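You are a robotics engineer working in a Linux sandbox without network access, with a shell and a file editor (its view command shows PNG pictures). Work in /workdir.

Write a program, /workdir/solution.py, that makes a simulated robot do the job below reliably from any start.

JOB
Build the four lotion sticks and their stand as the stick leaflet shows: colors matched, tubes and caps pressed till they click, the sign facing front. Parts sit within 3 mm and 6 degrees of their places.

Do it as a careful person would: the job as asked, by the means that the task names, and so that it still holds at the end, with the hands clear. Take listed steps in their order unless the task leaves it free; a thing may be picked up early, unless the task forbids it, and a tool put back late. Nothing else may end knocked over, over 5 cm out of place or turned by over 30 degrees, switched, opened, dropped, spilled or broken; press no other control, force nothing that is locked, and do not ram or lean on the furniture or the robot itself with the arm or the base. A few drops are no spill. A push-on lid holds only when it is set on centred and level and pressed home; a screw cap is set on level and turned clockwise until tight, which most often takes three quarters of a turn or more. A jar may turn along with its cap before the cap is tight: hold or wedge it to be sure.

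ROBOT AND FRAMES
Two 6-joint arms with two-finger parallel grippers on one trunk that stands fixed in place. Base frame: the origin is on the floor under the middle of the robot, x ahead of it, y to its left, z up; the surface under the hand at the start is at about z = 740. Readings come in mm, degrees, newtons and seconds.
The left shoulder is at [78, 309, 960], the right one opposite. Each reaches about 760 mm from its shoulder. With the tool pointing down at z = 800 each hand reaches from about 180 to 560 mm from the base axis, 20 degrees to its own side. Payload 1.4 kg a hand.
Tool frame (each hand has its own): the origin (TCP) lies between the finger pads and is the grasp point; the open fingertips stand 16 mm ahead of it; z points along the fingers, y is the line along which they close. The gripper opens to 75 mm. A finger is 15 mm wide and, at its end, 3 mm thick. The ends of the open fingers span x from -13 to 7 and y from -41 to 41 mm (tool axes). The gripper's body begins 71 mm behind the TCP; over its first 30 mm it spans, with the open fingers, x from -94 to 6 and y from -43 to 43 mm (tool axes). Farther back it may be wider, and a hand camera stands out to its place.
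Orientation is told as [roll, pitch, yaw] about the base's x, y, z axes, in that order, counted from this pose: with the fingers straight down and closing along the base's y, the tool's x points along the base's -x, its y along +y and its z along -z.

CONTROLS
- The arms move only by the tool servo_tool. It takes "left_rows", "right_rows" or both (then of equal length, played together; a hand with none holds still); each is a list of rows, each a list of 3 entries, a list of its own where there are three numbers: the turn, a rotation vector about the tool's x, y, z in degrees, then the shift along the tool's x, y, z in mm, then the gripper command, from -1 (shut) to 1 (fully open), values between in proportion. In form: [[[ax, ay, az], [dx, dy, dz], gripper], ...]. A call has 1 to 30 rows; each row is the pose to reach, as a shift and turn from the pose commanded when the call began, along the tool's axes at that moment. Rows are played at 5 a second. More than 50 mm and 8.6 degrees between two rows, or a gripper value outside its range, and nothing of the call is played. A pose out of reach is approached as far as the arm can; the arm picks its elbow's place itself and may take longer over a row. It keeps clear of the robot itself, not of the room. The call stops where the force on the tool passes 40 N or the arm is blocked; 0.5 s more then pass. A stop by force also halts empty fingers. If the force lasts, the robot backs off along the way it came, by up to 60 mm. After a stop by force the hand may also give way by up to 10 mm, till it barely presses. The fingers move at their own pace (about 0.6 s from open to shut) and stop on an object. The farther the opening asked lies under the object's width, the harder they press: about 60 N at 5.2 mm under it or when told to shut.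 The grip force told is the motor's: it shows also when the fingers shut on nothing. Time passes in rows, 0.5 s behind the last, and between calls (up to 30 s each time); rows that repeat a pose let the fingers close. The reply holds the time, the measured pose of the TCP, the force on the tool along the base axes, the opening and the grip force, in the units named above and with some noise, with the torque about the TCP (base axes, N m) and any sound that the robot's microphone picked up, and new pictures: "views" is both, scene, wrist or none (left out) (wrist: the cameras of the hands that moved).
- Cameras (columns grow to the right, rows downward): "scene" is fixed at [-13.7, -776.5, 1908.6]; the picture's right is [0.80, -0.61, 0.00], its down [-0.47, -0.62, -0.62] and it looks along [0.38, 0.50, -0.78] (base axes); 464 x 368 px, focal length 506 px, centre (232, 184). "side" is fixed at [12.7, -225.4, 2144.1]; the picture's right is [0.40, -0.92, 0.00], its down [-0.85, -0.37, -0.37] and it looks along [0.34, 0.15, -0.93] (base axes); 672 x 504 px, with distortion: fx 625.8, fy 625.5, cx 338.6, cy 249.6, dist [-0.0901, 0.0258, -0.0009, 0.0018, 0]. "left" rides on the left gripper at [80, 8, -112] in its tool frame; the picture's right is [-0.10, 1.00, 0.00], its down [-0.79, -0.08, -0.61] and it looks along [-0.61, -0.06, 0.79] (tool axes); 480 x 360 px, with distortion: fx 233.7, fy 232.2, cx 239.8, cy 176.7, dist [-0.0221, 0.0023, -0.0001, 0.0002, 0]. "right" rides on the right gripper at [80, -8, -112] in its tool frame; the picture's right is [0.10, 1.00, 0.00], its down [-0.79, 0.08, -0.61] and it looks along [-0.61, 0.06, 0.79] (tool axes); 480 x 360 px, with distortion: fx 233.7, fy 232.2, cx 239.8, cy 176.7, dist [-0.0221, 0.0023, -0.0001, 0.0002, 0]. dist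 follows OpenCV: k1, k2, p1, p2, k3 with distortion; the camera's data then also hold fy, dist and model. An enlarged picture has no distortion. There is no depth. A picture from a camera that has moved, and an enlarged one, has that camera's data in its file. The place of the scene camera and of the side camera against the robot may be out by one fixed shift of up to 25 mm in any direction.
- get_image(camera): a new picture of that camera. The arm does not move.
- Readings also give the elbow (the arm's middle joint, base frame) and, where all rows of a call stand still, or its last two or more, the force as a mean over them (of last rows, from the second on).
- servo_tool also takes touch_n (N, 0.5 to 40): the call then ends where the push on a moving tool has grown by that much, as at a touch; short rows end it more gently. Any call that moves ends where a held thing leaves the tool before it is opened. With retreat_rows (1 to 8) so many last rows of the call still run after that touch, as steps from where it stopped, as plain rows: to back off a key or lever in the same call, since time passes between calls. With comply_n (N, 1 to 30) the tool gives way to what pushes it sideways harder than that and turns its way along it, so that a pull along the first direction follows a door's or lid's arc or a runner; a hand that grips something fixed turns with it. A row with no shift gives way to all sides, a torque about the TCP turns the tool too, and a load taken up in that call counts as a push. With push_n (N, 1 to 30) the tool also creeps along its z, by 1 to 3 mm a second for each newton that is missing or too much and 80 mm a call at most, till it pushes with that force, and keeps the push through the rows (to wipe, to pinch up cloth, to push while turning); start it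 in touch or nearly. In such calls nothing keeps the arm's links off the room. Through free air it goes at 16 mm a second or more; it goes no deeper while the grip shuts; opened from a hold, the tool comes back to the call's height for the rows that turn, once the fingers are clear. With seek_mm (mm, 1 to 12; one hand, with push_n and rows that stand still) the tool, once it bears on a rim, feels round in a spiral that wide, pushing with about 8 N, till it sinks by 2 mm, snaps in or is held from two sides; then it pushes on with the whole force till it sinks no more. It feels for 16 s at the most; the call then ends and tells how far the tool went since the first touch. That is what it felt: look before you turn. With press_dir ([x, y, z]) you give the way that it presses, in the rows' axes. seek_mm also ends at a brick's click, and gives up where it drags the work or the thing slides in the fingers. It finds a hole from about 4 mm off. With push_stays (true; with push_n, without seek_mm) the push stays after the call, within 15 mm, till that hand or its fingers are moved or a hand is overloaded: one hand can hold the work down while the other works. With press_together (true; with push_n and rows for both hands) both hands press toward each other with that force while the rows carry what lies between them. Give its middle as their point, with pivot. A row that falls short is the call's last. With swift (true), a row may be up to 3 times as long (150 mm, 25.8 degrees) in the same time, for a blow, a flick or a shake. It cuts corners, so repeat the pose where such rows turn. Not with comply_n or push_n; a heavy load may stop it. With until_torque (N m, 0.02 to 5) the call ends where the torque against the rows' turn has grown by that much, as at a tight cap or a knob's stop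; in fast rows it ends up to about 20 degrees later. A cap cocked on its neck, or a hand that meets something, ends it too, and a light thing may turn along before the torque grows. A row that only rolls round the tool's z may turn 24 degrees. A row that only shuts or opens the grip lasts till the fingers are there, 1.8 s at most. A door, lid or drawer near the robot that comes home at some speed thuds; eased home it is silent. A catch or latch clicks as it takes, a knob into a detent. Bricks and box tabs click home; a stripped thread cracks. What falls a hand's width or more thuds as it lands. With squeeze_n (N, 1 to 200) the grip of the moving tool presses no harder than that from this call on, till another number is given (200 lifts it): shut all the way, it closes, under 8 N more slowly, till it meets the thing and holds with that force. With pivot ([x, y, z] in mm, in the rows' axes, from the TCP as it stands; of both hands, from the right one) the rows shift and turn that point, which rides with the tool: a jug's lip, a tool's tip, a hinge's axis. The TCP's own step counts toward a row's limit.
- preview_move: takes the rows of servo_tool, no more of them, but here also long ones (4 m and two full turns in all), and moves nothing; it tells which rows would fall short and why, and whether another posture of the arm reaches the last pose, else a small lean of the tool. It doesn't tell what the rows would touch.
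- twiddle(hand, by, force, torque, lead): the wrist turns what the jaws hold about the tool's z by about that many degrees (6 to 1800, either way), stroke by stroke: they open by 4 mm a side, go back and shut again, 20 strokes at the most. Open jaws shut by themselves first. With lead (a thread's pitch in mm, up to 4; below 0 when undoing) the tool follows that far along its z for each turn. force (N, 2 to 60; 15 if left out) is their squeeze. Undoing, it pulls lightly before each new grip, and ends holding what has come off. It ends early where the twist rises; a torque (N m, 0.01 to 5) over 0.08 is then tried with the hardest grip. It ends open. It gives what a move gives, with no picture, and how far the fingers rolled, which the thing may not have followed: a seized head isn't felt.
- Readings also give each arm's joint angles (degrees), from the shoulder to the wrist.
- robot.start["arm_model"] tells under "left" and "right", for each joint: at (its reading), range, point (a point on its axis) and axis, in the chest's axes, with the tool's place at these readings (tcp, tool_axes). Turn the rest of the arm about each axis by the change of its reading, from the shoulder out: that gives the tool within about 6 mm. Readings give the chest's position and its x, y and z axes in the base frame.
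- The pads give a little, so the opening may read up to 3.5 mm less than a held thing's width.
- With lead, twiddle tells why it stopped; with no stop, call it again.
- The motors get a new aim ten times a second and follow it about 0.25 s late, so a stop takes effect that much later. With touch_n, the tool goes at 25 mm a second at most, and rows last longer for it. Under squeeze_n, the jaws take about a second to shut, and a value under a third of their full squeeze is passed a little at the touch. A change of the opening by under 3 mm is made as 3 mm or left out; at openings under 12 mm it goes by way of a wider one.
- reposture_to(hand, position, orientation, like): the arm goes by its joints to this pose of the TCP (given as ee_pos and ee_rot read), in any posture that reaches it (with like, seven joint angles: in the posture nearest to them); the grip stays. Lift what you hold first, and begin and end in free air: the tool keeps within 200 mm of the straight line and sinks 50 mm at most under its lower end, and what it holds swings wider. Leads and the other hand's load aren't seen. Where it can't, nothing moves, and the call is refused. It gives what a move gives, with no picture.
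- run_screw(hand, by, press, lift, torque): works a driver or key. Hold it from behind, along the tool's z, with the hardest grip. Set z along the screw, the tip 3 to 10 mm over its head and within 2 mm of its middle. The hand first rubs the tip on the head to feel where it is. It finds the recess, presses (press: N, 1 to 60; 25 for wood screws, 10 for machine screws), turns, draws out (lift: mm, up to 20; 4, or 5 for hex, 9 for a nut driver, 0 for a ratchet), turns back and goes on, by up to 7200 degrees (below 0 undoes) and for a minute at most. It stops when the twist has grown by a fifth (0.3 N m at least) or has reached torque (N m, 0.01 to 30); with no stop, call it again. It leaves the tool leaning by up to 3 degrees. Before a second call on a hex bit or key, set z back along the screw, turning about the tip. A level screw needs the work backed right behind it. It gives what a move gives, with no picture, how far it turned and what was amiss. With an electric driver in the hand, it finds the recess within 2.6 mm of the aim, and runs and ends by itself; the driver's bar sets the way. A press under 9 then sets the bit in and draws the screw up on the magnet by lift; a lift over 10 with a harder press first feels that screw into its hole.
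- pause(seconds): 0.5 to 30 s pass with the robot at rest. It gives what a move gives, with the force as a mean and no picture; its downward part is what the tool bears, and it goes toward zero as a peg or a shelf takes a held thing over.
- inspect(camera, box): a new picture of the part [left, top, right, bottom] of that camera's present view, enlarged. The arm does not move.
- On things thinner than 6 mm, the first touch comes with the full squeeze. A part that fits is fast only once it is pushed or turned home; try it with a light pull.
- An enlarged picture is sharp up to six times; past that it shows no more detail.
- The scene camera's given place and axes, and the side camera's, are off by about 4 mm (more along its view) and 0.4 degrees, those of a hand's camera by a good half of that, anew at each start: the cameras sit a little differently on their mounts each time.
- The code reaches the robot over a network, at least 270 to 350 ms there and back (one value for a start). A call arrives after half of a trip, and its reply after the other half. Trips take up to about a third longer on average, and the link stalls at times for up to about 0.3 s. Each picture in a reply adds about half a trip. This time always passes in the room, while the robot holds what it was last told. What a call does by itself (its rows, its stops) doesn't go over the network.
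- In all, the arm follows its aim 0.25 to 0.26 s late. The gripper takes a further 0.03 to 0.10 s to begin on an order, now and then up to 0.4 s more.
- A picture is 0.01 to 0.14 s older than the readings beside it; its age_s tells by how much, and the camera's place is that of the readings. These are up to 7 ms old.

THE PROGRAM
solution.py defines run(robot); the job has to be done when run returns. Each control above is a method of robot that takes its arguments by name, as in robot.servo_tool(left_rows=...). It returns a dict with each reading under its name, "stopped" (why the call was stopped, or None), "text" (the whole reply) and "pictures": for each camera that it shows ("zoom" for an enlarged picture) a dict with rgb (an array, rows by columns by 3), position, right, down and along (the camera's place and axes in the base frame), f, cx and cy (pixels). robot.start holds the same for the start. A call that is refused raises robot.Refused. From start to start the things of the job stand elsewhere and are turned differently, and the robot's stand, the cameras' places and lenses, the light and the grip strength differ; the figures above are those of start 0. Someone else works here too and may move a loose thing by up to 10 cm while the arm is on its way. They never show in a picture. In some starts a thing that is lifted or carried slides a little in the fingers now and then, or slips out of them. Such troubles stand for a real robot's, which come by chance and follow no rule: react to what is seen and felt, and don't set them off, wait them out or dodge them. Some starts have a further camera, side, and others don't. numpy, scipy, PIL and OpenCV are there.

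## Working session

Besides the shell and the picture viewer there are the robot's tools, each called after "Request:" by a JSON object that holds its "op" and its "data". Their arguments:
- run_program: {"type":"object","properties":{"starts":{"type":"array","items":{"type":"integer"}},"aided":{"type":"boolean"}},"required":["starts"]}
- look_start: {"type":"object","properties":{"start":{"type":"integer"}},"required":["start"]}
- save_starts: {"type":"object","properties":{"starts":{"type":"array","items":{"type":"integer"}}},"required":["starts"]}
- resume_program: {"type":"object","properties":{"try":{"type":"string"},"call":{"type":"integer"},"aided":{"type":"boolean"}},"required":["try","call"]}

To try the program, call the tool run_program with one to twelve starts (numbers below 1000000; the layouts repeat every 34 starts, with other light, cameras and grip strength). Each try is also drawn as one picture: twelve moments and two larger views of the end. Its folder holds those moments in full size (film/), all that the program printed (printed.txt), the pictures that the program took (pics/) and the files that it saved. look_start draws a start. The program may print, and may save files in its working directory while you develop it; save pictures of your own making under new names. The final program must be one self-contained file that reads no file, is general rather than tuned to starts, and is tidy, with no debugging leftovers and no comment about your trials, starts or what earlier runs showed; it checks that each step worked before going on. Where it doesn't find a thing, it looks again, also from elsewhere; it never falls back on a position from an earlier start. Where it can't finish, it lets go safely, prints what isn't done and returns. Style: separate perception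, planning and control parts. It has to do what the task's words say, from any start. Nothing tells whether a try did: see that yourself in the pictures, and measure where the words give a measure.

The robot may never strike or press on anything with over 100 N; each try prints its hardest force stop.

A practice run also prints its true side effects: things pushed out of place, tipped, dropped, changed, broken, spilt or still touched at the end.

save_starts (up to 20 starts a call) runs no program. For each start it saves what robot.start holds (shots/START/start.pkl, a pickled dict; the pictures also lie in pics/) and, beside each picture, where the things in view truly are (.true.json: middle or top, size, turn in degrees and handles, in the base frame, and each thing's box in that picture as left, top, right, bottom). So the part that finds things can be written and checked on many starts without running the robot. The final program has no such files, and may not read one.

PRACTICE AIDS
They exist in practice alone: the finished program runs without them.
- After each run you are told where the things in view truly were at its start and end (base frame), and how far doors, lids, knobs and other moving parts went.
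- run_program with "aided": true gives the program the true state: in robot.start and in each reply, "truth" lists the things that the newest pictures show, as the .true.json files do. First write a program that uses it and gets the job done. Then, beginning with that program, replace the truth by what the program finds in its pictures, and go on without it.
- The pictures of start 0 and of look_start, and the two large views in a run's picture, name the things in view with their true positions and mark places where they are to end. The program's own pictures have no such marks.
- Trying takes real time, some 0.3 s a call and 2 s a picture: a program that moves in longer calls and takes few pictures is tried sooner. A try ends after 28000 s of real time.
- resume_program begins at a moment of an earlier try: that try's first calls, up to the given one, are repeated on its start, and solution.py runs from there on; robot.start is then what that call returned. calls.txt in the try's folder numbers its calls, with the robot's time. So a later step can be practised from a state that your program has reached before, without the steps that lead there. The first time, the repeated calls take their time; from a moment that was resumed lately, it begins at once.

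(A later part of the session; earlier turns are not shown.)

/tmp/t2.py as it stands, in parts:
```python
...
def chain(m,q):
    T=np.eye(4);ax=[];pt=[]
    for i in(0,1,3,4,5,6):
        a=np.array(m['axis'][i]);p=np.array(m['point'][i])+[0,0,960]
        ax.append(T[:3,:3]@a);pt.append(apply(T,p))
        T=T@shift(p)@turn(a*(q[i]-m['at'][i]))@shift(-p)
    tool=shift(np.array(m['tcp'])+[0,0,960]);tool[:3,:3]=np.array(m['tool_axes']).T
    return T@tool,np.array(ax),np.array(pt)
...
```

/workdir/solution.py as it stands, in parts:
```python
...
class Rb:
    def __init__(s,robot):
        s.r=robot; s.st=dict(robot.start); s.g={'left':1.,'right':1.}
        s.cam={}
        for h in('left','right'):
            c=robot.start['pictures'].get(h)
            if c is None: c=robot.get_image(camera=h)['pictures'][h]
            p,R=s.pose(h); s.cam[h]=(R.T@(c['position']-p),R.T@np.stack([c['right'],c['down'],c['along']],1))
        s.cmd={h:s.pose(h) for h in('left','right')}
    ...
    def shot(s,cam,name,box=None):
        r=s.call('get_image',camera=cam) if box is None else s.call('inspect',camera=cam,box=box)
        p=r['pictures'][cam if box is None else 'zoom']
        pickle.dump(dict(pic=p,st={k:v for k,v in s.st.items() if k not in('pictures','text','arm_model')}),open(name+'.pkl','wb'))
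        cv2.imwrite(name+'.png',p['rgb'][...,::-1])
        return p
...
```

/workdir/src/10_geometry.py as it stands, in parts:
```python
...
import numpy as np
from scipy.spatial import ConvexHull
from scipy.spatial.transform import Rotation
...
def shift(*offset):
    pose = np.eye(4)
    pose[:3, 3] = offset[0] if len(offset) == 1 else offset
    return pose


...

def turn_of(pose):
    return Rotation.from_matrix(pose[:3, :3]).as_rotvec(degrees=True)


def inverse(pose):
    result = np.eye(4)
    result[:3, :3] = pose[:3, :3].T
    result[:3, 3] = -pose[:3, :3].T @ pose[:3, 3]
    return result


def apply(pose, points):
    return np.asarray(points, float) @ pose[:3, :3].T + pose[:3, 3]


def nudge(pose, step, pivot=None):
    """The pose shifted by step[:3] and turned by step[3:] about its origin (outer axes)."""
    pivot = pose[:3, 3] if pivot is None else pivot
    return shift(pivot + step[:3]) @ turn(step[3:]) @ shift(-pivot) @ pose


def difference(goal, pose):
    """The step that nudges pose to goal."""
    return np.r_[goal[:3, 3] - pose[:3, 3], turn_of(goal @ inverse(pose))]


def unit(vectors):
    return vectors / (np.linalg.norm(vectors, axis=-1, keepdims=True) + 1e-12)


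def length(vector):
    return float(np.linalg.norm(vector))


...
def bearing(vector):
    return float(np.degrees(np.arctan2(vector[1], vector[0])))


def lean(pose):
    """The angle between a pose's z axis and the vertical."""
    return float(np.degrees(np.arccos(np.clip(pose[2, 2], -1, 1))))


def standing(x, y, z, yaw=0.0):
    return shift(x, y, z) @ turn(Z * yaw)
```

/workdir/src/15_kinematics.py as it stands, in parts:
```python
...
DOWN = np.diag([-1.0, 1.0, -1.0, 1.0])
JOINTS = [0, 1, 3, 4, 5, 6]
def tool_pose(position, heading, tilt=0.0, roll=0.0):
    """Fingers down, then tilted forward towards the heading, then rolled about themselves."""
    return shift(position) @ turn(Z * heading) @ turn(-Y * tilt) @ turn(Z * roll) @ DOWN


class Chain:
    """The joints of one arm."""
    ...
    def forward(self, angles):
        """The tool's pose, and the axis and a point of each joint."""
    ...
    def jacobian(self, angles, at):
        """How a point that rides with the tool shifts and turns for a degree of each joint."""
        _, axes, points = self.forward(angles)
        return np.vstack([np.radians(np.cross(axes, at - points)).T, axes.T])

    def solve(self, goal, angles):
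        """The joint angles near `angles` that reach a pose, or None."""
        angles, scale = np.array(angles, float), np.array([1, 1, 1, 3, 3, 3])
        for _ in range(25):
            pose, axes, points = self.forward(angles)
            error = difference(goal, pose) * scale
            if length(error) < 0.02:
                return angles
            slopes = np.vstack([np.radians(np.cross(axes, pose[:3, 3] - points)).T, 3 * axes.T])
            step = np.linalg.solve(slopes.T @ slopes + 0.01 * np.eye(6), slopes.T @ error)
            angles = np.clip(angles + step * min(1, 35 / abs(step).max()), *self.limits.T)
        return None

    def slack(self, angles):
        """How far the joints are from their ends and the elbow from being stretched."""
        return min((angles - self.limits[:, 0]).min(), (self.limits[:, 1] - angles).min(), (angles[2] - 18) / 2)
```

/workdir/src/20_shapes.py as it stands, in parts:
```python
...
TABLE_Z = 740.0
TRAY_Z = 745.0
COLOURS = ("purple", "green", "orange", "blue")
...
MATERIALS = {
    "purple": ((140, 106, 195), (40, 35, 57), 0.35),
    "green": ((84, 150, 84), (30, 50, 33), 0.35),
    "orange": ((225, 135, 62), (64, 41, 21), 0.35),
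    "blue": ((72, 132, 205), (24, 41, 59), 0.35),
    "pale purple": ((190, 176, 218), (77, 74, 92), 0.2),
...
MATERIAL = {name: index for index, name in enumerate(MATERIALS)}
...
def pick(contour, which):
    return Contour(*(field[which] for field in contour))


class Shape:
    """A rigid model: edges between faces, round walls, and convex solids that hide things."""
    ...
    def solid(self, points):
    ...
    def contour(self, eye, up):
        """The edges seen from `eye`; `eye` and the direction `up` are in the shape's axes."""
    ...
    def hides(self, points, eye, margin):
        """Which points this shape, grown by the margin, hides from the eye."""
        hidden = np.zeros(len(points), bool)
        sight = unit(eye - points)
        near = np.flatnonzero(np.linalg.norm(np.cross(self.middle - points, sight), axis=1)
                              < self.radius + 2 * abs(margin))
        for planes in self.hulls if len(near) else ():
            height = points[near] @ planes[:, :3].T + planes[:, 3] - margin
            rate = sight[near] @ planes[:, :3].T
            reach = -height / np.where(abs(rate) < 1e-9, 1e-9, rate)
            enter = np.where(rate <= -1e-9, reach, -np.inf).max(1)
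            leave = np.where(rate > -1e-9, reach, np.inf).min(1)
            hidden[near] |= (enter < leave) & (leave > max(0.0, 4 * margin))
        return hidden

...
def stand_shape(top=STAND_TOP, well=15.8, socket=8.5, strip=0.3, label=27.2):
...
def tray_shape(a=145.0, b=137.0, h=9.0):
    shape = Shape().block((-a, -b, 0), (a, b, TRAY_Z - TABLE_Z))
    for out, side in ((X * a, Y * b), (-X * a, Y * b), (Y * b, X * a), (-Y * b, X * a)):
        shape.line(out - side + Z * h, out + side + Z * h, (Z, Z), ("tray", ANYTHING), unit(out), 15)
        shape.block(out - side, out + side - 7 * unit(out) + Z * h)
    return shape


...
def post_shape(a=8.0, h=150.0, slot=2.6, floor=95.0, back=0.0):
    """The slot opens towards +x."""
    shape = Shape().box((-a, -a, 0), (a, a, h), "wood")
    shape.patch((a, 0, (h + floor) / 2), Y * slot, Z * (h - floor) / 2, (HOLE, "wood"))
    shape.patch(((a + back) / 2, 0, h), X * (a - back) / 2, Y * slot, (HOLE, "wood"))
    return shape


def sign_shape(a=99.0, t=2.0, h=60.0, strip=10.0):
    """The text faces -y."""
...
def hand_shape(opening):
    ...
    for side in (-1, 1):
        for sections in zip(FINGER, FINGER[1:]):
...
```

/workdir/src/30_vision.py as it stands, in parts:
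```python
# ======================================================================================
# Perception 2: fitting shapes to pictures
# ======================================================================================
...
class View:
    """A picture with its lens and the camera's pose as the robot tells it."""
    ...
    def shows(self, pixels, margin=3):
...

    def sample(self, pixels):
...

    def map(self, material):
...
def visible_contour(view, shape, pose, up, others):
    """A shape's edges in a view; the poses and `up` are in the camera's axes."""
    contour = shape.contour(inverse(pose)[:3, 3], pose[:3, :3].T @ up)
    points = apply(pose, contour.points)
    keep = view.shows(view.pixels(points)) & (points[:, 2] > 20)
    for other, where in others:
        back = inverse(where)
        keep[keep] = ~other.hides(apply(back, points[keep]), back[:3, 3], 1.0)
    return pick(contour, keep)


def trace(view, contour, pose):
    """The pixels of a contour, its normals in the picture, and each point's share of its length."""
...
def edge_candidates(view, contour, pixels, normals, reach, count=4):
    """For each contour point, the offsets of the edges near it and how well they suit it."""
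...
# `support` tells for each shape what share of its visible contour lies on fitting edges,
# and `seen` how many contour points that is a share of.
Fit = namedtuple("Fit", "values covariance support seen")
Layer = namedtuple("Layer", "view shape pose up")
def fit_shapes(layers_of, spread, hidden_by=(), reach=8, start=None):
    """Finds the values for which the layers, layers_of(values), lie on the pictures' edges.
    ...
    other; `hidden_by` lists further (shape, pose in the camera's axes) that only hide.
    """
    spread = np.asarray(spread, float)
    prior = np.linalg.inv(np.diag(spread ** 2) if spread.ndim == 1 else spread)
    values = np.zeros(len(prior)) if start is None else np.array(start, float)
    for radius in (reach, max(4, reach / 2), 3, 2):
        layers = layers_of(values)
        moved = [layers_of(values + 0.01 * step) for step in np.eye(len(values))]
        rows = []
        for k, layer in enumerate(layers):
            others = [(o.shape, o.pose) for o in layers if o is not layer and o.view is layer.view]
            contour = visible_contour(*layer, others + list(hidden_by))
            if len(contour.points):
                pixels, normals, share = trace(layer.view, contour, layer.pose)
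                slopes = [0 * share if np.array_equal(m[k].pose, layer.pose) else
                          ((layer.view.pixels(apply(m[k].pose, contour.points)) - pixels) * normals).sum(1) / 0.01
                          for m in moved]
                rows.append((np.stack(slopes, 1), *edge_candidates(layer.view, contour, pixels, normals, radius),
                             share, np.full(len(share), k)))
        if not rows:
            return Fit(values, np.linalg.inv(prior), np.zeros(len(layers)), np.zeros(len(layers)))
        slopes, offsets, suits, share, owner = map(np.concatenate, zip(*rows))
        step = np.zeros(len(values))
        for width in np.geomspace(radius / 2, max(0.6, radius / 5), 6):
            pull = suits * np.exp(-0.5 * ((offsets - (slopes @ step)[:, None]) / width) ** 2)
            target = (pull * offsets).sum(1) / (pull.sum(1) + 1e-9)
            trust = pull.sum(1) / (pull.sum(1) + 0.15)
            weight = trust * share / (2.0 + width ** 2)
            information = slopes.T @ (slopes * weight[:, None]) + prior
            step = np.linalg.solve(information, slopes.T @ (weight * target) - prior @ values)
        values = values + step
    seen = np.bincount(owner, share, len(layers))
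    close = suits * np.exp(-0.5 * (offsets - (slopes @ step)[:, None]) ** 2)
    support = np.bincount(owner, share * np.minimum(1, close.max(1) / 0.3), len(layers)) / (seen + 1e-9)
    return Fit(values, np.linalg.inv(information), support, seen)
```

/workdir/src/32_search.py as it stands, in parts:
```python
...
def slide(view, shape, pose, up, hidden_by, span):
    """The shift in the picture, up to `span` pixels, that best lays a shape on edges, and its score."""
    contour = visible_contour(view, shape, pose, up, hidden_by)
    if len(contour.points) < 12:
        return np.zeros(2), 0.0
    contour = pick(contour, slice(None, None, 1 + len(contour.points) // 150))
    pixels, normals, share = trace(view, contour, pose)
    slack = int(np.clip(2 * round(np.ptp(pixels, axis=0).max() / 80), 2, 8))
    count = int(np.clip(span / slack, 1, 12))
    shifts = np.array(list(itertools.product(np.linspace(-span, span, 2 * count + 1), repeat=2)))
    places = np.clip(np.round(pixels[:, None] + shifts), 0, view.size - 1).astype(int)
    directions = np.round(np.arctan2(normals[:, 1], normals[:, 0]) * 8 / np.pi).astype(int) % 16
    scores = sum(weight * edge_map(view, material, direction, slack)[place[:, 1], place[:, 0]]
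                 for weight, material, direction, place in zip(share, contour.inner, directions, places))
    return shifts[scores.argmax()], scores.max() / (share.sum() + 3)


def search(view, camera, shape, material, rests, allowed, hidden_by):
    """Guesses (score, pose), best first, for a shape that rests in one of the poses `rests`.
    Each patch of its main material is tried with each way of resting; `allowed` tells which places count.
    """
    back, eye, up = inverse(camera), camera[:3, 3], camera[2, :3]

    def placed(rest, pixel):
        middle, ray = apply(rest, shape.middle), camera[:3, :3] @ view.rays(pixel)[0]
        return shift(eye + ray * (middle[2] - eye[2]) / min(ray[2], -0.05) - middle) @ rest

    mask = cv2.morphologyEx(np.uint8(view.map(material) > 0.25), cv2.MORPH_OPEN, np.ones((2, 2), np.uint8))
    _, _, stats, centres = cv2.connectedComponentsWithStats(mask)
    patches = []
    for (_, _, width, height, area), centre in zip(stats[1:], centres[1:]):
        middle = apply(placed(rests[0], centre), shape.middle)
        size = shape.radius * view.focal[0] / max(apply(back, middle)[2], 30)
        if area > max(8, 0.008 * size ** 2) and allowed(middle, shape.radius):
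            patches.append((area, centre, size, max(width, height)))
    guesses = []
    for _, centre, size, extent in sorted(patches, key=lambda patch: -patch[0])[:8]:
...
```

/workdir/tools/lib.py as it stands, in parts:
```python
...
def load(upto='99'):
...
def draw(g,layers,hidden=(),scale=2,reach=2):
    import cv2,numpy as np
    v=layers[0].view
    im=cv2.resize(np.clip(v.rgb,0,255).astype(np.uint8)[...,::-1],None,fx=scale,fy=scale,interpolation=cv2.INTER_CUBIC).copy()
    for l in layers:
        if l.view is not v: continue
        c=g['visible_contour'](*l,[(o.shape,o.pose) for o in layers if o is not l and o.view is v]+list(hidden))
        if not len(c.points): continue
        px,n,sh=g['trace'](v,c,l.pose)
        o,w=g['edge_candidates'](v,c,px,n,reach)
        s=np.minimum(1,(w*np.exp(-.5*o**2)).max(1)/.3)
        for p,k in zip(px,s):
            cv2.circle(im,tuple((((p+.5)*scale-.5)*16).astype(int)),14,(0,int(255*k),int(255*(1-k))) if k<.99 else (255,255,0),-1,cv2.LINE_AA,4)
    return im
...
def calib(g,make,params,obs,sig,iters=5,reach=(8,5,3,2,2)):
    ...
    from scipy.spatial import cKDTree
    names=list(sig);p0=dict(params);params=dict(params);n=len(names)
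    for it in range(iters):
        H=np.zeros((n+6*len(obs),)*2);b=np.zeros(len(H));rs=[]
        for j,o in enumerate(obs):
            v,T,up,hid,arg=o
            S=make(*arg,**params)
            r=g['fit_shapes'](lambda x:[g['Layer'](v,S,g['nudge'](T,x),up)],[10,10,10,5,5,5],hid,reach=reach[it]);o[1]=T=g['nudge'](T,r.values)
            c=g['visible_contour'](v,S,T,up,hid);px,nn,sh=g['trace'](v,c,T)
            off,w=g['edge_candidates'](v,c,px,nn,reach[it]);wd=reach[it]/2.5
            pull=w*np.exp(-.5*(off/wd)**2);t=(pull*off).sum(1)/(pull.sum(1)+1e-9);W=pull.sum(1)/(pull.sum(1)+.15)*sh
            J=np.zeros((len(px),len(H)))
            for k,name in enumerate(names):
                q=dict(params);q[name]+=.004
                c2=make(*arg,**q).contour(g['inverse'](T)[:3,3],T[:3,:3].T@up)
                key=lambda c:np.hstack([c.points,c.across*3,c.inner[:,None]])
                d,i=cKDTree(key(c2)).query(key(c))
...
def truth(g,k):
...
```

View /tmp/m.png

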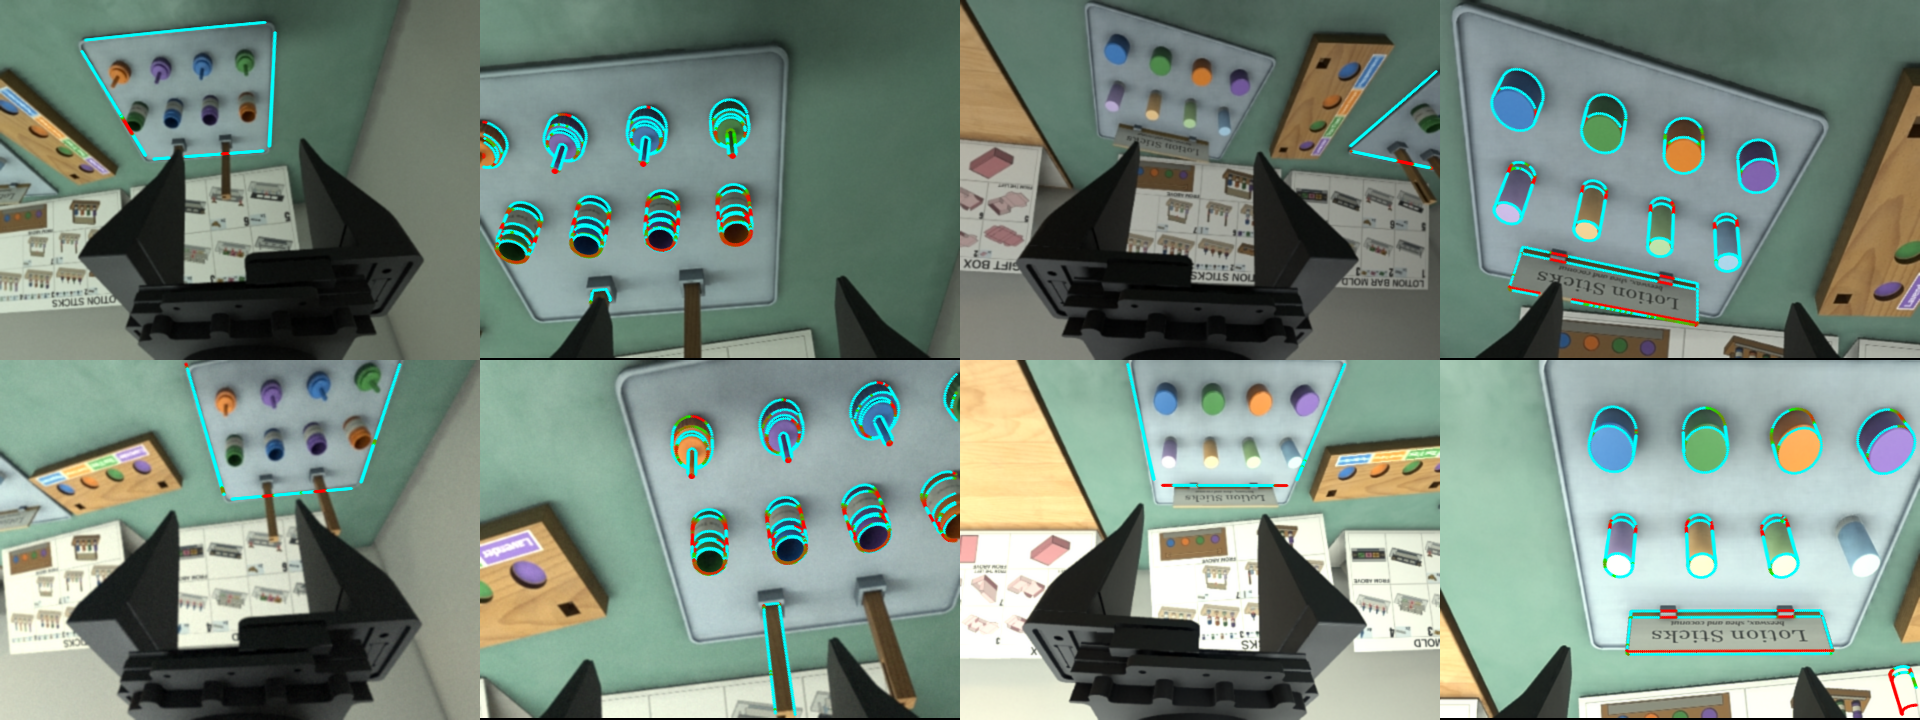

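```bash
cd /workdir && python3 - <<'E'
s=open('src/32_search.py').read()
s=s.replace('''    mask = cv2.morphologyEx(np.uint8(view.map(material) > 0.25), cv2.MORPH_OPEN, np.ones((2, 2), np.uint8))
''','''    ground = [1.2 * view.map(MATERIAL[name]) for name in ("tray", "mat") if MATERIAL[name] != material]
    mask = np.uint8(view.map(material) > np.maximum(0.25, np.max(ground, axis=0)))
    mask = cv2.morphologyEx(mask, cv2.MORPH_OPEN, np.ones((2, 2), np.uint8))
''')
s=s.replace('''    contour = visible_contour(view, shape, pose, up, hidden_by)
    if len(contour.points) < 12:''','''    contour, seen = visible_contour(view, shape, pose, up, hidden_by)
    if len(contour.points) < 12:''')
s=s.replace("scores.max() / (share.sum() + 3)","scores.max() / (share.sum() + 3) * min(1.0, 0.3 + seen)")
open('src/32_search.py','w').write(s)
s=open('src/30_vision.py').read()
s=s.replace('''    """A shape's edges in a view; the poses and `up` are in the camera's axes."""''','''    """A shape's edges in a view, and what share of all they are; poses and `up` are in the camera's axes."""''')
s=s.replace("    return pick(contour, keep)\n","    return pick(contour, keep), keep.sum() / max(1, len(keep))\n")
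s=s.replace("# and `seen` how many contour points that is a share of.","# and `seen` what share of its contour is visible.")
s=s.replace('''        rows = []
        for k, layer''','''        rows, seen = [], np.zeros(len(layers))
        for k, layer''')
s=s.replace("contour = visible_contour(*layer, others + list(hidden_by))","contour, seen[k] = visible_contour(*layer, others + list(hidden_by))")
s=s.replace('''    seen = np.bincount(owner, share, len(layers))
''','')
s=s.replace('''len(layers)) / (seen + 1e-9)
''','''len(layers))
    support = support / (np.bincount(owner, share, len(layers)) + 1)
''')
s=s.replace("np.zeros(len(layers)), np.zeros(len(layers)))","seen, seen)")
open('src/30_vision.py','w').write(s)
s=open('tools/lib.py').read()
s=s.replace("if o is not l and o.view is v]+list(hidden))","if o is not l and o.view is v]+list(hidden))[0]").replace("(v,S,T,up,hid);px","(v,S,T,up,hid)[0];px")
open('tools/lib.py','w').write(s)
s=open('src/15_kinematics.py').read()
i=s.index("    def solve");j=s.index("    def slack")
s=s[:i]+'''    def refine(self, goal, angles, offsets=0.0):
        """The readings near `angles` that reach a pose when the joints are off by `offsets`, or None."""
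        angles, scale = np.array(angles, float), np.array([1, 1, 1, 3, 3, 3])
        for _ in range(18):
            pose, axes, points = self.forward(angles + offsets)
            error = difference(goal, pose) * scale
            if length(error) < 0.02:
                return angles
            slopes = np.vstack([np.radians(cross(axes, pose[:3, 3] - points)).T, 3 * axes.T])
            step = np.linalg.solve(slopes.T @ slopes + 0.01 * np.eye(6), slopes.T @ error)
            angles = np.clip(angles + step * min(1, 35 / abs(step).max()), *self.limits.T)
        return None

    def solve(self, goal, offsets=0.0):
        """The readings that reach a pose, or None."""
        angles = np.array([-bearing(goal[:3, 3] - self.foot), 30, 85, 50, 90, 0])
        rest = inverse(self.forward(angles)[0]) @ goal
        angles[5] = np.clip(-bearing((rest[0, 0] + rest[1, 1], rest[1, 0] - rest[0, 1])), *self.limits[5])
        return self.refine(goal, angles, offsets)

'''+s[j:]
s=s.replace("np.cross(axes, at - points)","cross(axes, at - points)")
open('src/15_kinematics.py','w').write(s)
s=open('src/10_geometry.py').read()
s=s.replace('''def turn_of(pose):
    return Rotation.from_matrix(pose[:3, :3]).as_rotvec(degrees=True)
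''','''def turn_of(pose):
    skew = np.array([pose[2, 1] - pose[1, 2], pose[0, 2] - pose[2, 0], pose[1, 0] - pose[0, 1]])
    angle = np.arctan2(length(skew), np.trace(pose[:3, :3]) - 1)
    if angle > 3:
        return Rotation.from_matrix(pose[:3, :3]).as_rotvec(degrees=True)
    return skew * np.degrees(angle) / (length(skew) + 1e-15)
''')
s=s.replace('''def unit(''','''def cross(a, b):
    return a[..., [1, 2, 0]] * b[..., [2, 0, 1]] - a[..., [2, 0, 1]] * b[..., [1, 2, 0]]


def unit(''')
s=s.replace("from scipy.spatial import ConvexHull","from scipy.linalg import block_diag\nfrom scipy.spatial import ConvexHull")
open('src/10_geometry.py','w').write(s)
s=open('src/20_shapes.py').read()
s=s.replace("np.cross(self.middle - points, sight)","cross(self.middle - points, sight)")
open('src/20_shapes.py','w').write(s)
E
cat > src/35_world.py <<'E'


# ======================================================================================
# Perception 3: where the things are, and where the hands truly are
# ======================================================================================

# Spreads of a pose (x, y, z and the turns about them) for a thing that has just been ...
SPOTTED = (25, 25, 0.1, 0.1, 0.1, 8)
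PUT_DOWN = (3, 3, 0.1, 0.1, 0.1, 2)


class Belief:
    """The covariance of one Kalman filter over the errors of both arms and the places of all things."""

    def __init__(self):
        self.covariance = np.zeros((0, 0))

    def allot(self, spread):
        block = slice(len(self.covariance), len(self.covariance) + len(spread))
        self.covariance = block_diag(self.covariance, np.diag(np.square(spread)))
        return block

    def forget(self, block, spread, keep=0.0):
        self.covariance[block] *= keep
        self.covariance[:, block] *= keep
        self.loosen(block, np.multiply(spread, np.sqrt(1 - keep ** 2)))

    def loosen(self, block, spread):
        self.covariance[block, block] += np.diag(np.square(spread))

    def learn(self, slopes, before, values, after):
        """The step of the state once slopes @ state, of covariance `before`, is found to be `values`."""
        gain = np.linalg.solve(before, slopes @ self.covariance).T
        self.covariance += gain @ (after - before) @ gain.T
        self.covariance = (self.covariance + self.covariance.T) / 2
        return gain @ values


class Thing:
    def __init__(self, name, kind, shape, material, belief, colour=None):
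        self.name, self.kind, self.shape, self.colour = name, kind, shape, colour
        self.material = MATERIAL[material]
        self.block = belief.allot(SPOTTED)
        self.pose = None

    @property
    def middle(self):
        return apply(self.pose, self.shape.middle)

    @property
    def skin(self):
        return apply(self.pose, self.shape.skin)


class Arm:
    """An arm's readings, their errors, and what it holds.

    The errors are those of the joints, of the arm's foot, a drift that changes as the arm moves,
    and the camera's seat. `head` is the tool's frame as the camera knows it.
    """

    BENT, FOOT, DRIFT, SEAT = slice(0, 6), slice(6, 9), slice(9, 15), slice(15, 21)
    SPREAD = np.repeat([1.5, 2.5, 12, 1.0, 0.25, 1.5, 0.2], 3)

    def __init__(self, name, start, picture, belief):
        self.name, self.belief = name, belief
        self.side = 1 if name == "left" else -1
        chest = shift(start["chest position"])
        chest[:3, :3] = Rotation.from_matrix(np.array(start["chest axes"]).T).as_matrix()
        self.chain = Chain(start["arm_model"][name], chest)
        self.errors = np.zeros(len(self.SPREAD))
        self.block = belief.allot(self.SPREAD)
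        self.angles = self.held = self.hold = None
        self.gain = np.ones(3)
        self.read(start)
        self.lens = View(picture)
        self.mount = inverse(self.reading) @ self.lens.pose

    def read(self, reply):
        self.reading = shift(reply[f"{self.name}_ee_pos"]) @ DOWN
        angles = Rotation.from_euler("xyz", reply[f"{self.name}_ee_rot"], degrees=True)
        self.reading[:3, :3] = angles.as_matrix() @ self.reading[:3, :3]
        self.opening = reply[f"{self.name}_gripper_width"]
        self.force = np.array(reply.get(f"{self.name}_mean force", reply[f"{self.name}_ft_force"]), float)
        told = np.array(reply[f"{self.name}_joint angles"], float)[JOINTS]
        exact = self.chain.refine(self.reading, told)
        before, self.angles = self.angles, told if exact is None else exact
        if before is not None:
            keep = np.exp(-length(self.angles - before) / 60)
            self.errors[self.DRIFT] *= keep
            drift = slice(self.block.start + self.DRIFT.start, self.block.start + self.DRIFT.stop)
            self.belief.forget(drift, self.SPREAD[self.DRIFT], keep)

    def tool_at(self, angles):
        bent = self.chain.forward(angles + self.errors[self.BENT])[0]
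        return nudge(shift(self.errors[self.FOOT]) @ bent, self.errors[self.DRIFT])

    def angles_for(self, tool, near=None):
        goal = shift(-self.errors[self.FOOT]) @ nudge(tool, -self.errors[self.DRIFT])
        if near is None:
            return self.chain.solve(goal, self.errors[self.BENT])
        return self.chain.refine(goal, near, self.errors[self.BENT])

    @property
    def tool(self):
        return self.tool_at(self.angles)

    @property
    def seat(self):
        return nudge(np.eye(4), self.errors[self.SEAT], self.mount[:3, 3])

    @property
    def camera(self):
        return self.tool @ self.seat @ self.mount

    @property
    def grasp(self):
        """The held thing's pose in the tool's axes."""
        return self.seat @ self.mount @ self.hold

    def camera_slopes(self):
        """How the camera shifts and turns with each error."""
        tool, eye = self.tool, self.camera[:3, 3]
        drift = np.eye(6)
        drift[:3, 3:] = np.radians(cross(np.eye(3), eye - tool[:3, 3])).T
        return np.hstack([self.chain.jacobian(self.angles + self.errors[self.BENT], eye - self.errors[self.FOOT]),
                          np.eye(6)[:, :3], drift, block_diag(tool[:3, :3], tool[:3, :3])])

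    def bodies(self):
        """The hand and what it holds, as (shape, pose)."""
        tool = self.tool
        return [(hand_shape(round(self.opening)), tool)] + ([(self.held.shape, tool @ self.grasp)] if self.held else [])


class World:
    def __init__(self, start, pictures):
        self.belief = Belief()
        self.arms = [Arm(name, start, pictures[name], self.belief) for name in ("left", "right")]
        self.things = []
        self.stand = self.add("stand", "stand", stand_shape(), "wood")
        self.trays = [self.add(f"{arm.name} tray", "tray", tray_shape(), "tray") for arm in self.arms]
        self.parts = {kind: [self.add(f"{colour} {kind}", kind, make(colour), shade + colour, colour)
                             for colour in COLOURS]
                      for kind, make, shade in (("dial", dial_shape, ""), ("tube", tube_shape, ""),
                                                ("refill", refill_shape, "pale "), ("cap", cap_shape, ""))}
        self.parts["post"] = [self.add(f"{order} post", "post", post_shape(), "wood") for order in ("first", "second")]
        self.parts["sign"] = [self.add("sign", "sign", sign_shape(), "wood")]

    def add(self, name, kind, shape, material, colour=None):
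        self.things.append(Thing(name, kind, shape, material, self.belief, colour))
        return self.things[-1]

    def known(self):
        return [thing for thing in self.things if thing.pose is not None]

    def put(self, thing, pose, spread):
        thing.pose = pose
        self.belief.forget(thing.block, spread)

    def floor(self, point):
        """The height of the tray or table under a point."""
        for tray in self.trays:
            if tray.pose is not None and tray.shape.gap(apply(inverse(tray.pose), [(*point[:2], TABLE_Z + 2)]))[0] < 0:
                return TRAY_Z
        return TABLE_Z

    def in_the_way(self, arm, but=()):
        """Everything that can hide things from a hand's camera, in that camera's axes."""
        back = inverse(arm.camera)
        bodies = [body for each in self.arms for body in each.bodies()]
        bodies += [(thing.shape, thing.pose) for thing in self.known() if thing not in but and thing.kind != "tray"]
        return [(shape, back @ pose) for shape, pose in bodies]

    def in_view(self, arm, view):
        back = inverse(arm.camera)
        return [thing for thing in self.known() if thing.kind != "tray" and 30 < apply(back, thing.middle)[2] < 500
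                and view.shows(view.pixels(apply(back, thing.skin))).mean() > 0.3]

    def match(self, arm, view, things):
        """Fits the things and the camera to a picture, led by the first thing; learns nothing yet."""
        camera, size = arm.camera, len(self.belief.covariance)
        slopes, noise = np.zeros((6, size)), [np.diag(np.repeat([0.15, 0.05], 3) ** 2)]
        slopes[:, arm.block] = arm.camera_slopes()
        for thing in things:
            slopes = np.vstack([slopes, np.eye(size)[thing.block]])
            noise.append(model_noise(thing.shape, thing.middle - camera[:3, 3]))
        before = slopes @ self.belief.covariance @ slopes.T + block_diag(*noise)

        def layers_of(values):
            back = inverse(nudge(camera, values[:6]))
            return [Layer(view, thing.shape, back @ nudge(thing.pose, step), back[:3, 2])
                    for thing, step in zip(things, values[6:].reshape(-1, 6))]

        return Match(things, slopes, before, align_shapes(layers_of, before, self.in_the_way(arm, things)))

    def accept(self, match):
        step = self.belief.learn(match.slopes, match.before, match.fit.values, match.fit.covariance)
        for arm in self.arms:
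            arm.errors += step[arm.block]
        for thing in self.known():
            thing.pose = nudge(thing.pose, step[thing.block])

    def measure(self, arm, view, target):
        """Refines a thing, its neighbours and the arm's errors from a picture; False if it isn't there."""
        things = [target] + [thing for thing in self.in_view(arm, view) if thing is not target]
        match = self.match(arm, view, things)
        good = [thing for k, thing in enumerate(things) if k == 0 or fits(match.fit, k)]
        if len(good) < len(things):
            match = self.match(arm, view, good)
        if fits(match.fit):
            self.accept(match)
        return fits(match.fit)

    def measure_hold(self, arm, view, spread):
        """Refines how the held thing lies in the fingers; False if it isn't there."""
        thing, head, camera = arm.held, inverse(arm.mount), arm.camera
        hold = arm.mount @ arm.hold
        hidden_by = [body for body in self.in_the_way(arm) if body[0] is not thing.shape]

        def layers_of(values):
            return [Layer(view, thing.shape, head @ nudge(hold, values, np.zeros(3)), camera[2, :3])]

        fit = align_shapes(layers_of, np.diag(np.square(spread)), hidden_by)
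        if fits(fit):
            arm.hold = layers_of(fit.values)[0].pose
        return fits(fit)


Match = namedtuple("Match", "things slopes before fit")


def model_noise(shape, sight):
    """The covariance of what a fit gets wrong because the model isn't quite the thing."""
    return block_diag(0.1 ** 2 * np.eye(3) + 0.004 ** 2 * np.outer(sight, sight),
                      np.degrees(0.15 / shape.radius) ** 2 * np.eye(3))


def fits(fit, index=0):
    return fit.support[index] > 0.5 and fit.seen[index] > 0.2


def align_shapes(layers_of, covariance, hidden_by):
    """Like fit_shapes, but first slides the picture of the first shape as far as it may be off."""
    def pixel(values):
        layer = layers_of(values)[0]
        return layer.view.pixels(apply(layer.pose, layer.shape.middle))

    start = np.zeros(len(covariance))
    slopes = np.stack([(pixel(0.01 * step) - pixel(start)) / 0.01 for step in np.eye(len(start))], 1)
    spread = slopes @ covariance @ slopes.T + np.eye(2)
    span = min(3 * np.sqrt(np.linalg.eigvalsh(spread)[-1]), 90)
    while span > 5:
        first, *others = layers_of(start)
        offset, _ = slide(*first, hidden_by + [(other.shape, other.pose) for other in others], span)
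        start = start + covariance @ slopes.T @ np.linalg.solve(spread, offset)
        span /= 6
    return fit_shapes(layers_of, covariance, hidden_by, 10, start)
E
cat > src/40_planning.py <<'E'


# ======================================================================================
# Planning
# ======================================================================================

ROW_MM, ROW_DEGREES = 45.0, 8.0


class Failed(Exception):
    """A step didn't work."""


def gap_between(first, second):
    """About the distance between two bodies, each a (shape, pose)."""
    relative = inverse(first[1]) @ second[1]
    apart = length(apply(relative, second[0].middle) - first[0].middle) - first[0].radius - second[0].radius
    if apart > 30:
        return apart
    gaps = [30.0]
    for shape, points in ((first[0], apply(relative, second[0].skin)),
                          (second[0], apply(inverse(relative), first[0].skin))):
        near = points[np.linalg.norm(points - shape.middle, axis=1) < shape.radius + 30]
        gaps += [shape.gap(near).min()] if len(near) else []
    return min(gaps)


ROOM = (Shape().block((-200, -900, 0), (900, 900, TABLE_Z)),
        Shape().block((-200, -460, 700), (130, 460, 830)),
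        Shape().solid([(x, y, z) for x, z in ((700, TABLE_Z), (790, 1100), (900, TABLE_Z)) for y in (-900, 900)]))


def clearance(world, arm, tool, opening, grasp=None, ignore=()):
    """The least gap that a hand, and what it holds at `grasp`, would leave to anything."""
    own = [(hand_shape(round(opening)), tool), (CAMERA_ARM, tool)] + ([grasp] if grasp else [])
    others = [(thing.shape, thing.pose) for thing in world.known() if thing not in ignore]
    others += [body for other in world.arms if other is not arm for body in other.bodies()]
    points = apply(tool, np.vstack([hand_shape(round(opening)).skin, CAMERA_ARM.skin]))
    return min([gap_between(a, b) for a in own for b in others] + [shape.gap(points).min() for shape in ROOM])


def straight(arm, goal, angles):
    """Joint angles along a straight line of the tool, or None where it leaves the arm's reach."""
    start = arm.tool_at(angles)
    step = difference(goal, start)
    count = int(max(length(step[:3]) / 20, length(step[3:]) / 6)) + 1
    path = []
    for k in range(1, count + 1):
        angles = arm.angles_for(nudge(start, step * k / count), angles)
        if angles is None:
            return None
        path.append(angles)
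    return path


def swing(start, end):
    return list(np.linspace(start, end, int(abs(end - start).max() / 4) + 2)[1:])


def raised(arm, angles, height):
    """Joint angles that lift the tool to a height, drawing it in where the arm can't reach otherwise."""
    tool = arm.tool_at(angles)
    if tool[2, 3] >= height:
        return []
    inward = unit((arm.chain.foot - tool[:3, 3]) * (1, 1, 0))
    for back in (0, 20, 40, 70, 110):
        path = straight(arm, shift(Z * (height - tool[2, 3]) + back * inward) @ tool, angles)
        if path and arm.chain.slack(path[-1]) > 1:
            return path
    return None


def route(world, arm, goal, opening):
    """Joint angles that take the hand to a pose through free air."""
    end = arm.angles_for(goal)
    if end is None:
        raise Failed(f"the {arm.name} hand can't reach {np.round(goal[:3, 3])}")

    def gap(angles):
        tool = arm.tool_at(angles)
        return clearance(world, arm, tool, opening, (arm.held.shape, tool @ arm.grasp) if arm.held else None)

    gaps = gap(arm.angles), gap(end)
    ends = arm.tool[:3, 3], goal[:3, 3]

    def free(angles):
        place = arm.tool_at(angles)[:3, 3]
        return gap(angles) > min([15] + [g - 1.5 + 0.04 * length((place - e)[:2]) for g, e in zip(gaps, ends)])

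    for height in (0, 850, 880, 920, 960, 1000, 1040, 1080):
        up, down = raised(arm, arm.angles, height), raised(arm, end, height)
        if up is not None and down is not None and (up or down or not height):
            down = down[::-1] + [end]
            path = up + swing(([arm.angles] + up)[-1], down[0]) + down[1:]
            if all(map(free, path)):
                return path
    raise Failed(f"no free way for the {arm.name} hand to {np.round(goal[:3, 3])}")
E
cat >> src/20_shapes.py <<'E'


CAMERA_ARM = Shape().block((-15, -20, -135), (97, 20, -98))
E
cat > src/50_control.py <<'E'


# ======================================================================================
# Control
# ======================================================================================

WIDEST = 75.0


class Driver:
    """Moves the arms and takes pictures."""

    def __init__(self, robot):
        self.robot = robot
        pictures = {name: robot.get_image(camera=name)["pictures"][name] for name in ("left", "right")}
        self.world = World(robot.start, pictures)
        self.asked = {arm.name: WIDEST for arm in self.world.arms}
        self.reply = robot.start

    def call(self, name, **arguments):
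        self.reply = getattr(self.robot, name)(**arguments)
        for arm in self.world.arms:
            if f"{arm.name}_ee_pos" in self.reply:
                arm.read(self.reply)
        return self.reply

    def play(self, arm, readings, **options):
        """Sends poses, as the arm would read them, as rows."""
        back, grip = inverse(arm.reading), 2 * self.asked[arm.name] / WIDEST - 1
        rows = [[turn_of(back @ pose).tolist(), (back @ pose)[:3, 3].tolist(), grip] for pose in readings]
        return self.call("servo_tool", **{f"{arm.name}_rows": rows}, **options)

    def follow(self, arm, path, pace=ROW_MM, rest=0, **options):
        """Moves through joint angles at `pace` mm a row; False if the move was stopped."""
        knots = np.array([arm.angles] + list(path))
        poses = [arm.chain.forward(angles)[0] for angles in knots]
        steps = [difference(b, a) for a, b in zip(poses, poses[1:])]
        cost = np.cumsum([0] + [max(length(s[:3]) / pace, length(s[3:]) / ROW_DEGREES, 1e-6) for s in steps])
        marks = np.linspace(0, cost[-1], int(cost[-1]) + 2)[1:]
        rows = [arm.chain.forward(angles)[0] for angles in np.transpose([np.interp(marks, cost, k) for k in knots.T])]
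        rows += rows[-1:] * rest
        while rows:
            first, rows = rows[:29], rows[29:]
            if self.play(arm, first, **options)["stopped"]:
                return False
        return True

    def travel(self, arm, goal, opening=None):
        """Goes to a pose through free air."""
        if opening is not None:
            self.asked[arm.name] = opening
        path = route(self.world, arm, goal, max(arm.opening, self.asked[arm.name]))
        if not self.follow(arm, path, 35 if arm.held else ROW_MM - 3, rest=1):
            raise Failed(f"the {arm.name} hand was stopped on its way")

    def line(self, arm, *goals, pace=15.0, **options):
        """Goes straight through poses; False if the move was stopped."""
        path = [arm.angles]
        for goal in goals:
            leg = straight(arm, goal, path[-1])
            if leg is None:
                raise Failed(f"the {arm.name} hand can't reach {np.round(goal[:3, 3])}")
            path += leg
        return self.follow(arm, path[1:], pace, **options)

    def settle(self, arm, goal, within=0.4):
        """Corrects what friction and sag have left of the way to a pose."""
        for _ in range(3):
            miss = difference(goal, arm.tool)
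            if length(miss[:2]) < within and abs(miss[2]) < 3 * within and length(miss[3:]) < 1.5 * within:
                break
            self.line(arm, goal)

    def grip(self, arm, opening, **options):
        self.asked[arm.name] = opening
        self.play(arm, [arm.reading] * 2, **options)

    def picture(self, arm, points=None, margin=8.0):
        """A picture of a hand's camera, enlarged so that it just holds the points."""
        if points is None:
            return View(self.call("get_image", camera=arm.name)["pictures"][arm.name], arm.gain)
        seen = apply(inverse(arm.camera), points)
        pixels, size = arm.lens.pixels(seen), arm.lens.size
        extra = margin * arm.lens.focal[0] / max(seen[:, 2].min(), 50)
        low, high = np.clip(pixels.min(0) - extra, 0, size), np.clip(pixels.max(0) + extra, 0, size)
        half = size / 2 * np.clip(((high - low) / size).max(), 1 / 6, 1)
        middle = np.clip((low + high) / 2, half, size - half)
        box = [int(round(value)) for value in (*(middle - half), *(middle + half))]
        return View(self.call("inspect", camera=arm.name, box=box)["pictures"]["zoom"], arm.gain)
E
cat > src/55_looking.py <<'E'


# ======================================================================================
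# Looking for things
# ======================================================================================


def on_table(point, margin):
    return 150 - margin < point[0] < 700 + margin and -680 - margin < point[1] < 560 + margin


def white_balance(arm, view):
    """The gains that give the mat in front of the robot its usual colour."""
    spots = [(x, y, TABLE_Z) for x in range(190, 380, 8) for y in range(-500, 460, 8)]
    spots = apply(inverse(arm.camera), spots)
    eye = arm.mount[:3, 3]
    free = view.shows(view.pixels(spots)) & ~hand_shape(round(arm.opening)).hides(apply(arm.mount, spots), eye, 3)
    return np.divide(MATERIALS["mat"][0], np.median(view.sample(view.pixels(spots[free])[None])[0], axis=0) + 1)


def upright_rests(thing):
    yaws = {"stand": range(0, 360, 6), "tray": range(-120, -59, 4), "sign": range(0, 360, 6), "post": range(0, 90, 15)}
    return [standing(0, 0, TABLE_Z if thing.kind in ("stand", "tray") else TRAY_Z, yaw)
            for yaw in yaws.get(thing.kind, [0])]


class Scout:
    """Finds things with the hands' cameras."""

    def __init__(self, driver):
        self.driver, self.world = driver, driver.world

    def check(self, arm, thing, margin=10.0):
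        """Measures a thing anew from where the hand is; False if it isn't where it was."""
        return self.world.measure(arm, self.driver.picture(arm, thing.skin, margin), thing)

    def guesses(self, arm, view, thing, allowed=on_table):
        def vacant(point, margin):
            taken = [other for other in self.world.known() if other is not thing and thing.kind != "tray"
                     and other.kind != "tray" and other.shape.gap(apply(inverse(other.pose), [point]))[0] < 6]
            return allowed(point, margin) and (margin > 0 or not taken)

        return search(view, arm.camera, thing.shape, thing.material, upright_rests(thing), vacant,
                      self.world.in_the_way(arm, [thing]))

    def find(self, arm, view, thing, allowed=on_table):
        """Looks for a thing in a picture and checks the best guesses in enlarged ones."""
        world, tried = self.world, []
        for score, pose in self.guesses(arm, view, thing, allowed):
            if score < 0.2 or len(tried) == 3:
                break
            if all(length(difference(pose, other)[:3]) > 20 for other in tried):
                tried.append(pose)
                close = self.driver.picture(arm, apply(pose, thing.shape.skin), 20)
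                near = apply(pose, thing.shape.middle)
                matches = []
                for _, thing.pose in self.guesses(arm, close, thing, lambda p, m: length((p - near)[:2]) < 30 + m)[:4]:
                    world.put(thing, thing.pose, SPOTTED)
                    matches.append((thing.pose, world.match(arm, close, [thing])))
                matches = [(pose, match) for pose, match in matches if fits(match.fit) and match.fit.seen[0] > 0.6]
                if matches:
                    thing.pose, match = max(matches, key=lambda pair: pair[1].fit.support[0])
                    if thing.kind == "tray":
                        thing.pose = nudge(thing.pose, match.fit.values[6:])
                        thing.pose = arm.camera @ inverse(nudge(arm.camera, match.fit.values[:6])) @ thing.pose
                        thing.pose = standing(*thing.pose[:2, 3], TABLE_Z, bearing(thing.pose[:3, 0]))
                    else:
                        world.accept(match)
                    return True
                thing.pose = None
        return False

    def survey(self):
        """Finds everything from a few high places."""
        world, driver = self.world, self.driver
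        for arm, tray in zip(world.arms, world.trays):
            driver.travel(arm, tool_pose((300, 300 * arm.side, 1000), 0), WIDEST)
            arm.gain = white_balance(arm, driver.picture(arm))
            kinds = ("dial", "tube", "post") if arm.side > 0 else ("cap", "refill", "sign")
            wanted = [world.stand, tray] + [part for kind in kinds for part in world.parts[kind]]
            middle = 320 * arm.side - 50
            for place, heading, tilt in (((370, 90 * arm.side - 50, 1020), -15 * arm.side, 14),
                                         ((350, middle, 1030), 0, 10), ((420, middle, 1060), 0, 30),
                                         ((420, middle + 70, 1060), 0, 30), ((420, middle - 70, 1060), 0, 30)):
                driver.travel(arm, tool_pose(place, heading, tilt))
                view = driver.picture(arm)
                if world.stand.pose is not None:
                    world.measure(arm, view, world.stand)
                for thing in wanted:
                    if thing.pose is None and (thing is world.stand or place[1] * arm.side > 150):
                        self.find(arm, view, thing, lambda p, m: on_table(p, m) and (
                            thing.kind != "tray" or p[1] * arm.side > 0))
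                if all(thing.pose is not None for thing in wanted):
                    break
            driver.travel(arm, tool_pose((300, 350 * arm.side, 1000), 0))
E
cat > dev/hooks.py <<'E'


# ---------------------------------------------------------------- development hooks
import pickle,time,os,sys,traceback
np.set_printoptions(precision=1,suppress=True,linewidth=220)
class Dev:
    n=0;calls=0;log=open('dev.txt','w');t0=time.time();driver=None;last=None;truth={};quiet=False
def say(*a,loud=False):
    t=Dev.driver.reply.get('t',0) if Dev.driver else 0
    line=f'[{Dev.calls} {t:.0f}s] '+' '.join(str(x) for x in a)
    Dev.log.write(line+'\n');Dev.log.flush()
    if loud: print(line)
def draw_layers(layers,hidden):
    v=layers[0].view;im=np.ascontiguousarray((255*(np.clip(v.rgb,0,255)/255)**.8).astype(np.uint8)[...,::-1])
    for l in layers:
        c=visible_contour(*l,[(o.shape,o.pose) for o in layers if o is not l]+list(hidden))[0]
        if not len(c.points): continue
        px,n,sh=trace(v,c,l.pose);o,w=edge_candidates(v,c,px,n,2);s=np.minimum(1,(w*np.exp(-.5*o**2)).max(1)/.3)
        for p,k in zip(px,s): cv2.circle(im,tuple((p*16).astype(int)),14,(0,int(255*k),int(255*(1-k))) if k<.99 else (255,255,0),-1,cv2.LINE_AA,4)
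    return im
_align=align_shapes
def align_shapes(layers_of,covariance,hidden_by):
    fit=_align(layers_of,covariance,hidden_by);Dev.n+=1
    L=layers_of(fit.values);names={id(t.shape):t.name for t in Dev.driver.world.things}
    nm=[names.get(id(l.shape),'?') for l in L]
    im=draw_layers(L,hidden_by);cv2.putText(im,f'{Dev.n} {nm[0]} {fit.support[0]:.2f}',(4,16),0,.55,(0,255,255),1,cv2.LINE_AA)
    os.makedirs('fit',exist_ok=True);cv2.imwrite(f'fit/{Dev.n:04d}.jpg',im)
    say(f'  fit{Dev.n}',' '.join(f'{n}:{s:.2f}/{e:.2f}' for n,s,e in zip(nm,fit.support,fit.seen)),'|',fit.values[:6],fit.values[6:12])
    if Dev.last is not None:
        pickle.dump(dict(pic=Dev.last,gain=Dev.gain,names=nm,poses=[l.pose for l in L],up=L[0].up,support=fit.support,seen=fit.seen,
             hidden=[(names.get(id(s),None),p) for s,p in hidden_by],openings=[a.opening for a in Dev.driver.world.arms]),open(f'fit/{Dev.n:04d}.pkl','wb')) if KEEP else None
    return fit
KEEP=True
_call=Driver.call
def call(self,name,**k):
    Dev.driver=self;r=_call(self,name,**k);Dev.calls+=1
    if name in('inspect','get_image'):
        Dev.last=list(r['pictures'].values())[0];Dev.gain=[a.gain for a in self.world.arms if a.name==k['camera']][0]
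    else:
        known=('t:','left_','right_','chest','left joints','right joints')
        extra=[l for l in r['text'].split('\n') if not l.startswith(known)]
        for a in self.world.arms:
            if a.name+'_rows' in k or k.get('hand')==a.name:
                rows=k.get(a.name+'_rows',[[0,0,0]])
                say(f'  {name[:5]} {a.name[0]} n={len(rows)} last={np.array(rows[-1][1])}',{x:y for x,y in k.items() if 'rows' not in x} or '','->',a.tool[:3,3],'F',a.force,'w',a.opening,r[a.name+'_finger_force'],r['stopped'] or '',*extra)
    for t in r.get('truth',{}).get('things',[]) if isinstance(r.get('truth'),dict) else (r.get('truth') or []): Dev.truth[t['name']]=t
    return r
Driver.call=call
_init=Driver.__init__
def init(self,robot): Dev.driver=None;_init(self,robot);Dev.calls=2;Dev.driver=self
Driver.__init__=init
def show(world):
    for t in world.known(): say('   ',t.name,t.pose[:3,3],f'yaw {bearing(t.pose[:3,0]):.1f} lean {lean(t.pose):.1f}')
    for a in world.arms: say('   ',a.name,a.errors)
def state_of(o): return {k:v for k,v in o.__dict__.items() if k not in('belief','shape','chain','lens','held')}
def save(d,name):
    w=d.world
    pickle.dump(dict(calls=Dev.calls,cov=w.belief.covariance,things=[{k:(('thing',v.name) if isinstance(v,Thing) else v) for k,v in state_of(t).items()} for t in w.things],arms=[state_of(a) for a in w.arms],held=[a.held and a.held.name for a in w.arms],asked=d.asked,start=Dev.start,pics=Dev.pics),open(f'{name}.state','wb'))
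    say('SAVED',name,'after call',Dev.calls)
def begin(robot,state=None):
    if state is None:
        Dev.start={k:v for k,v in robot.start.items() if k!='pictures'};Dev.pics=robot.start['pictures'];return Driver(robot)
    s=pickle.load(open(state,'rb'));Dev.start,Dev.pics=s['start'],s['pics']
    d=Driver.__new__(Driver);d.robot=robot;d.world=w=World(s['start'],s['pics']);d.asked=s['asked'];d.reply=robot.start
    by={t.name:t for t in w.things};w.belief.covariance=s['cov']
    for t,v in zip(w.things,s['things']): t.__dict__.update({k:(by[x[1]] if isinstance(x,tuple) and x and x[0]=='thing' else x) for k,x in v.items()})
    for a,v,h in zip(w.arms,s['arms'],s['held']): a.__dict__.update(v);a.held=by.get(h)
    Dev.driver=d;Dev.calls=s['calls'];return d
E
cat > dev/e5.py <<'E'
def run(robot):
    d=begin(robot);w=d.world;sc=Scout(d);L,R=w.arms
    sc.survey();show(w);save(d,'survey')
    print('missing',[t.name for t in w.things if t.pose is None],time.time()-Dev.t0)
E
cat > tools/mk.sh <<'E'
#!/bin/sh
cd /workdir; cat src/[0-9]*.py dev/hooks.py dev/$1.py > solution.py; python3 -m py_compile solution.py
E
chmod +x tools/mk.sh; tools/mk.sh e5
```

```text
(no output)
```

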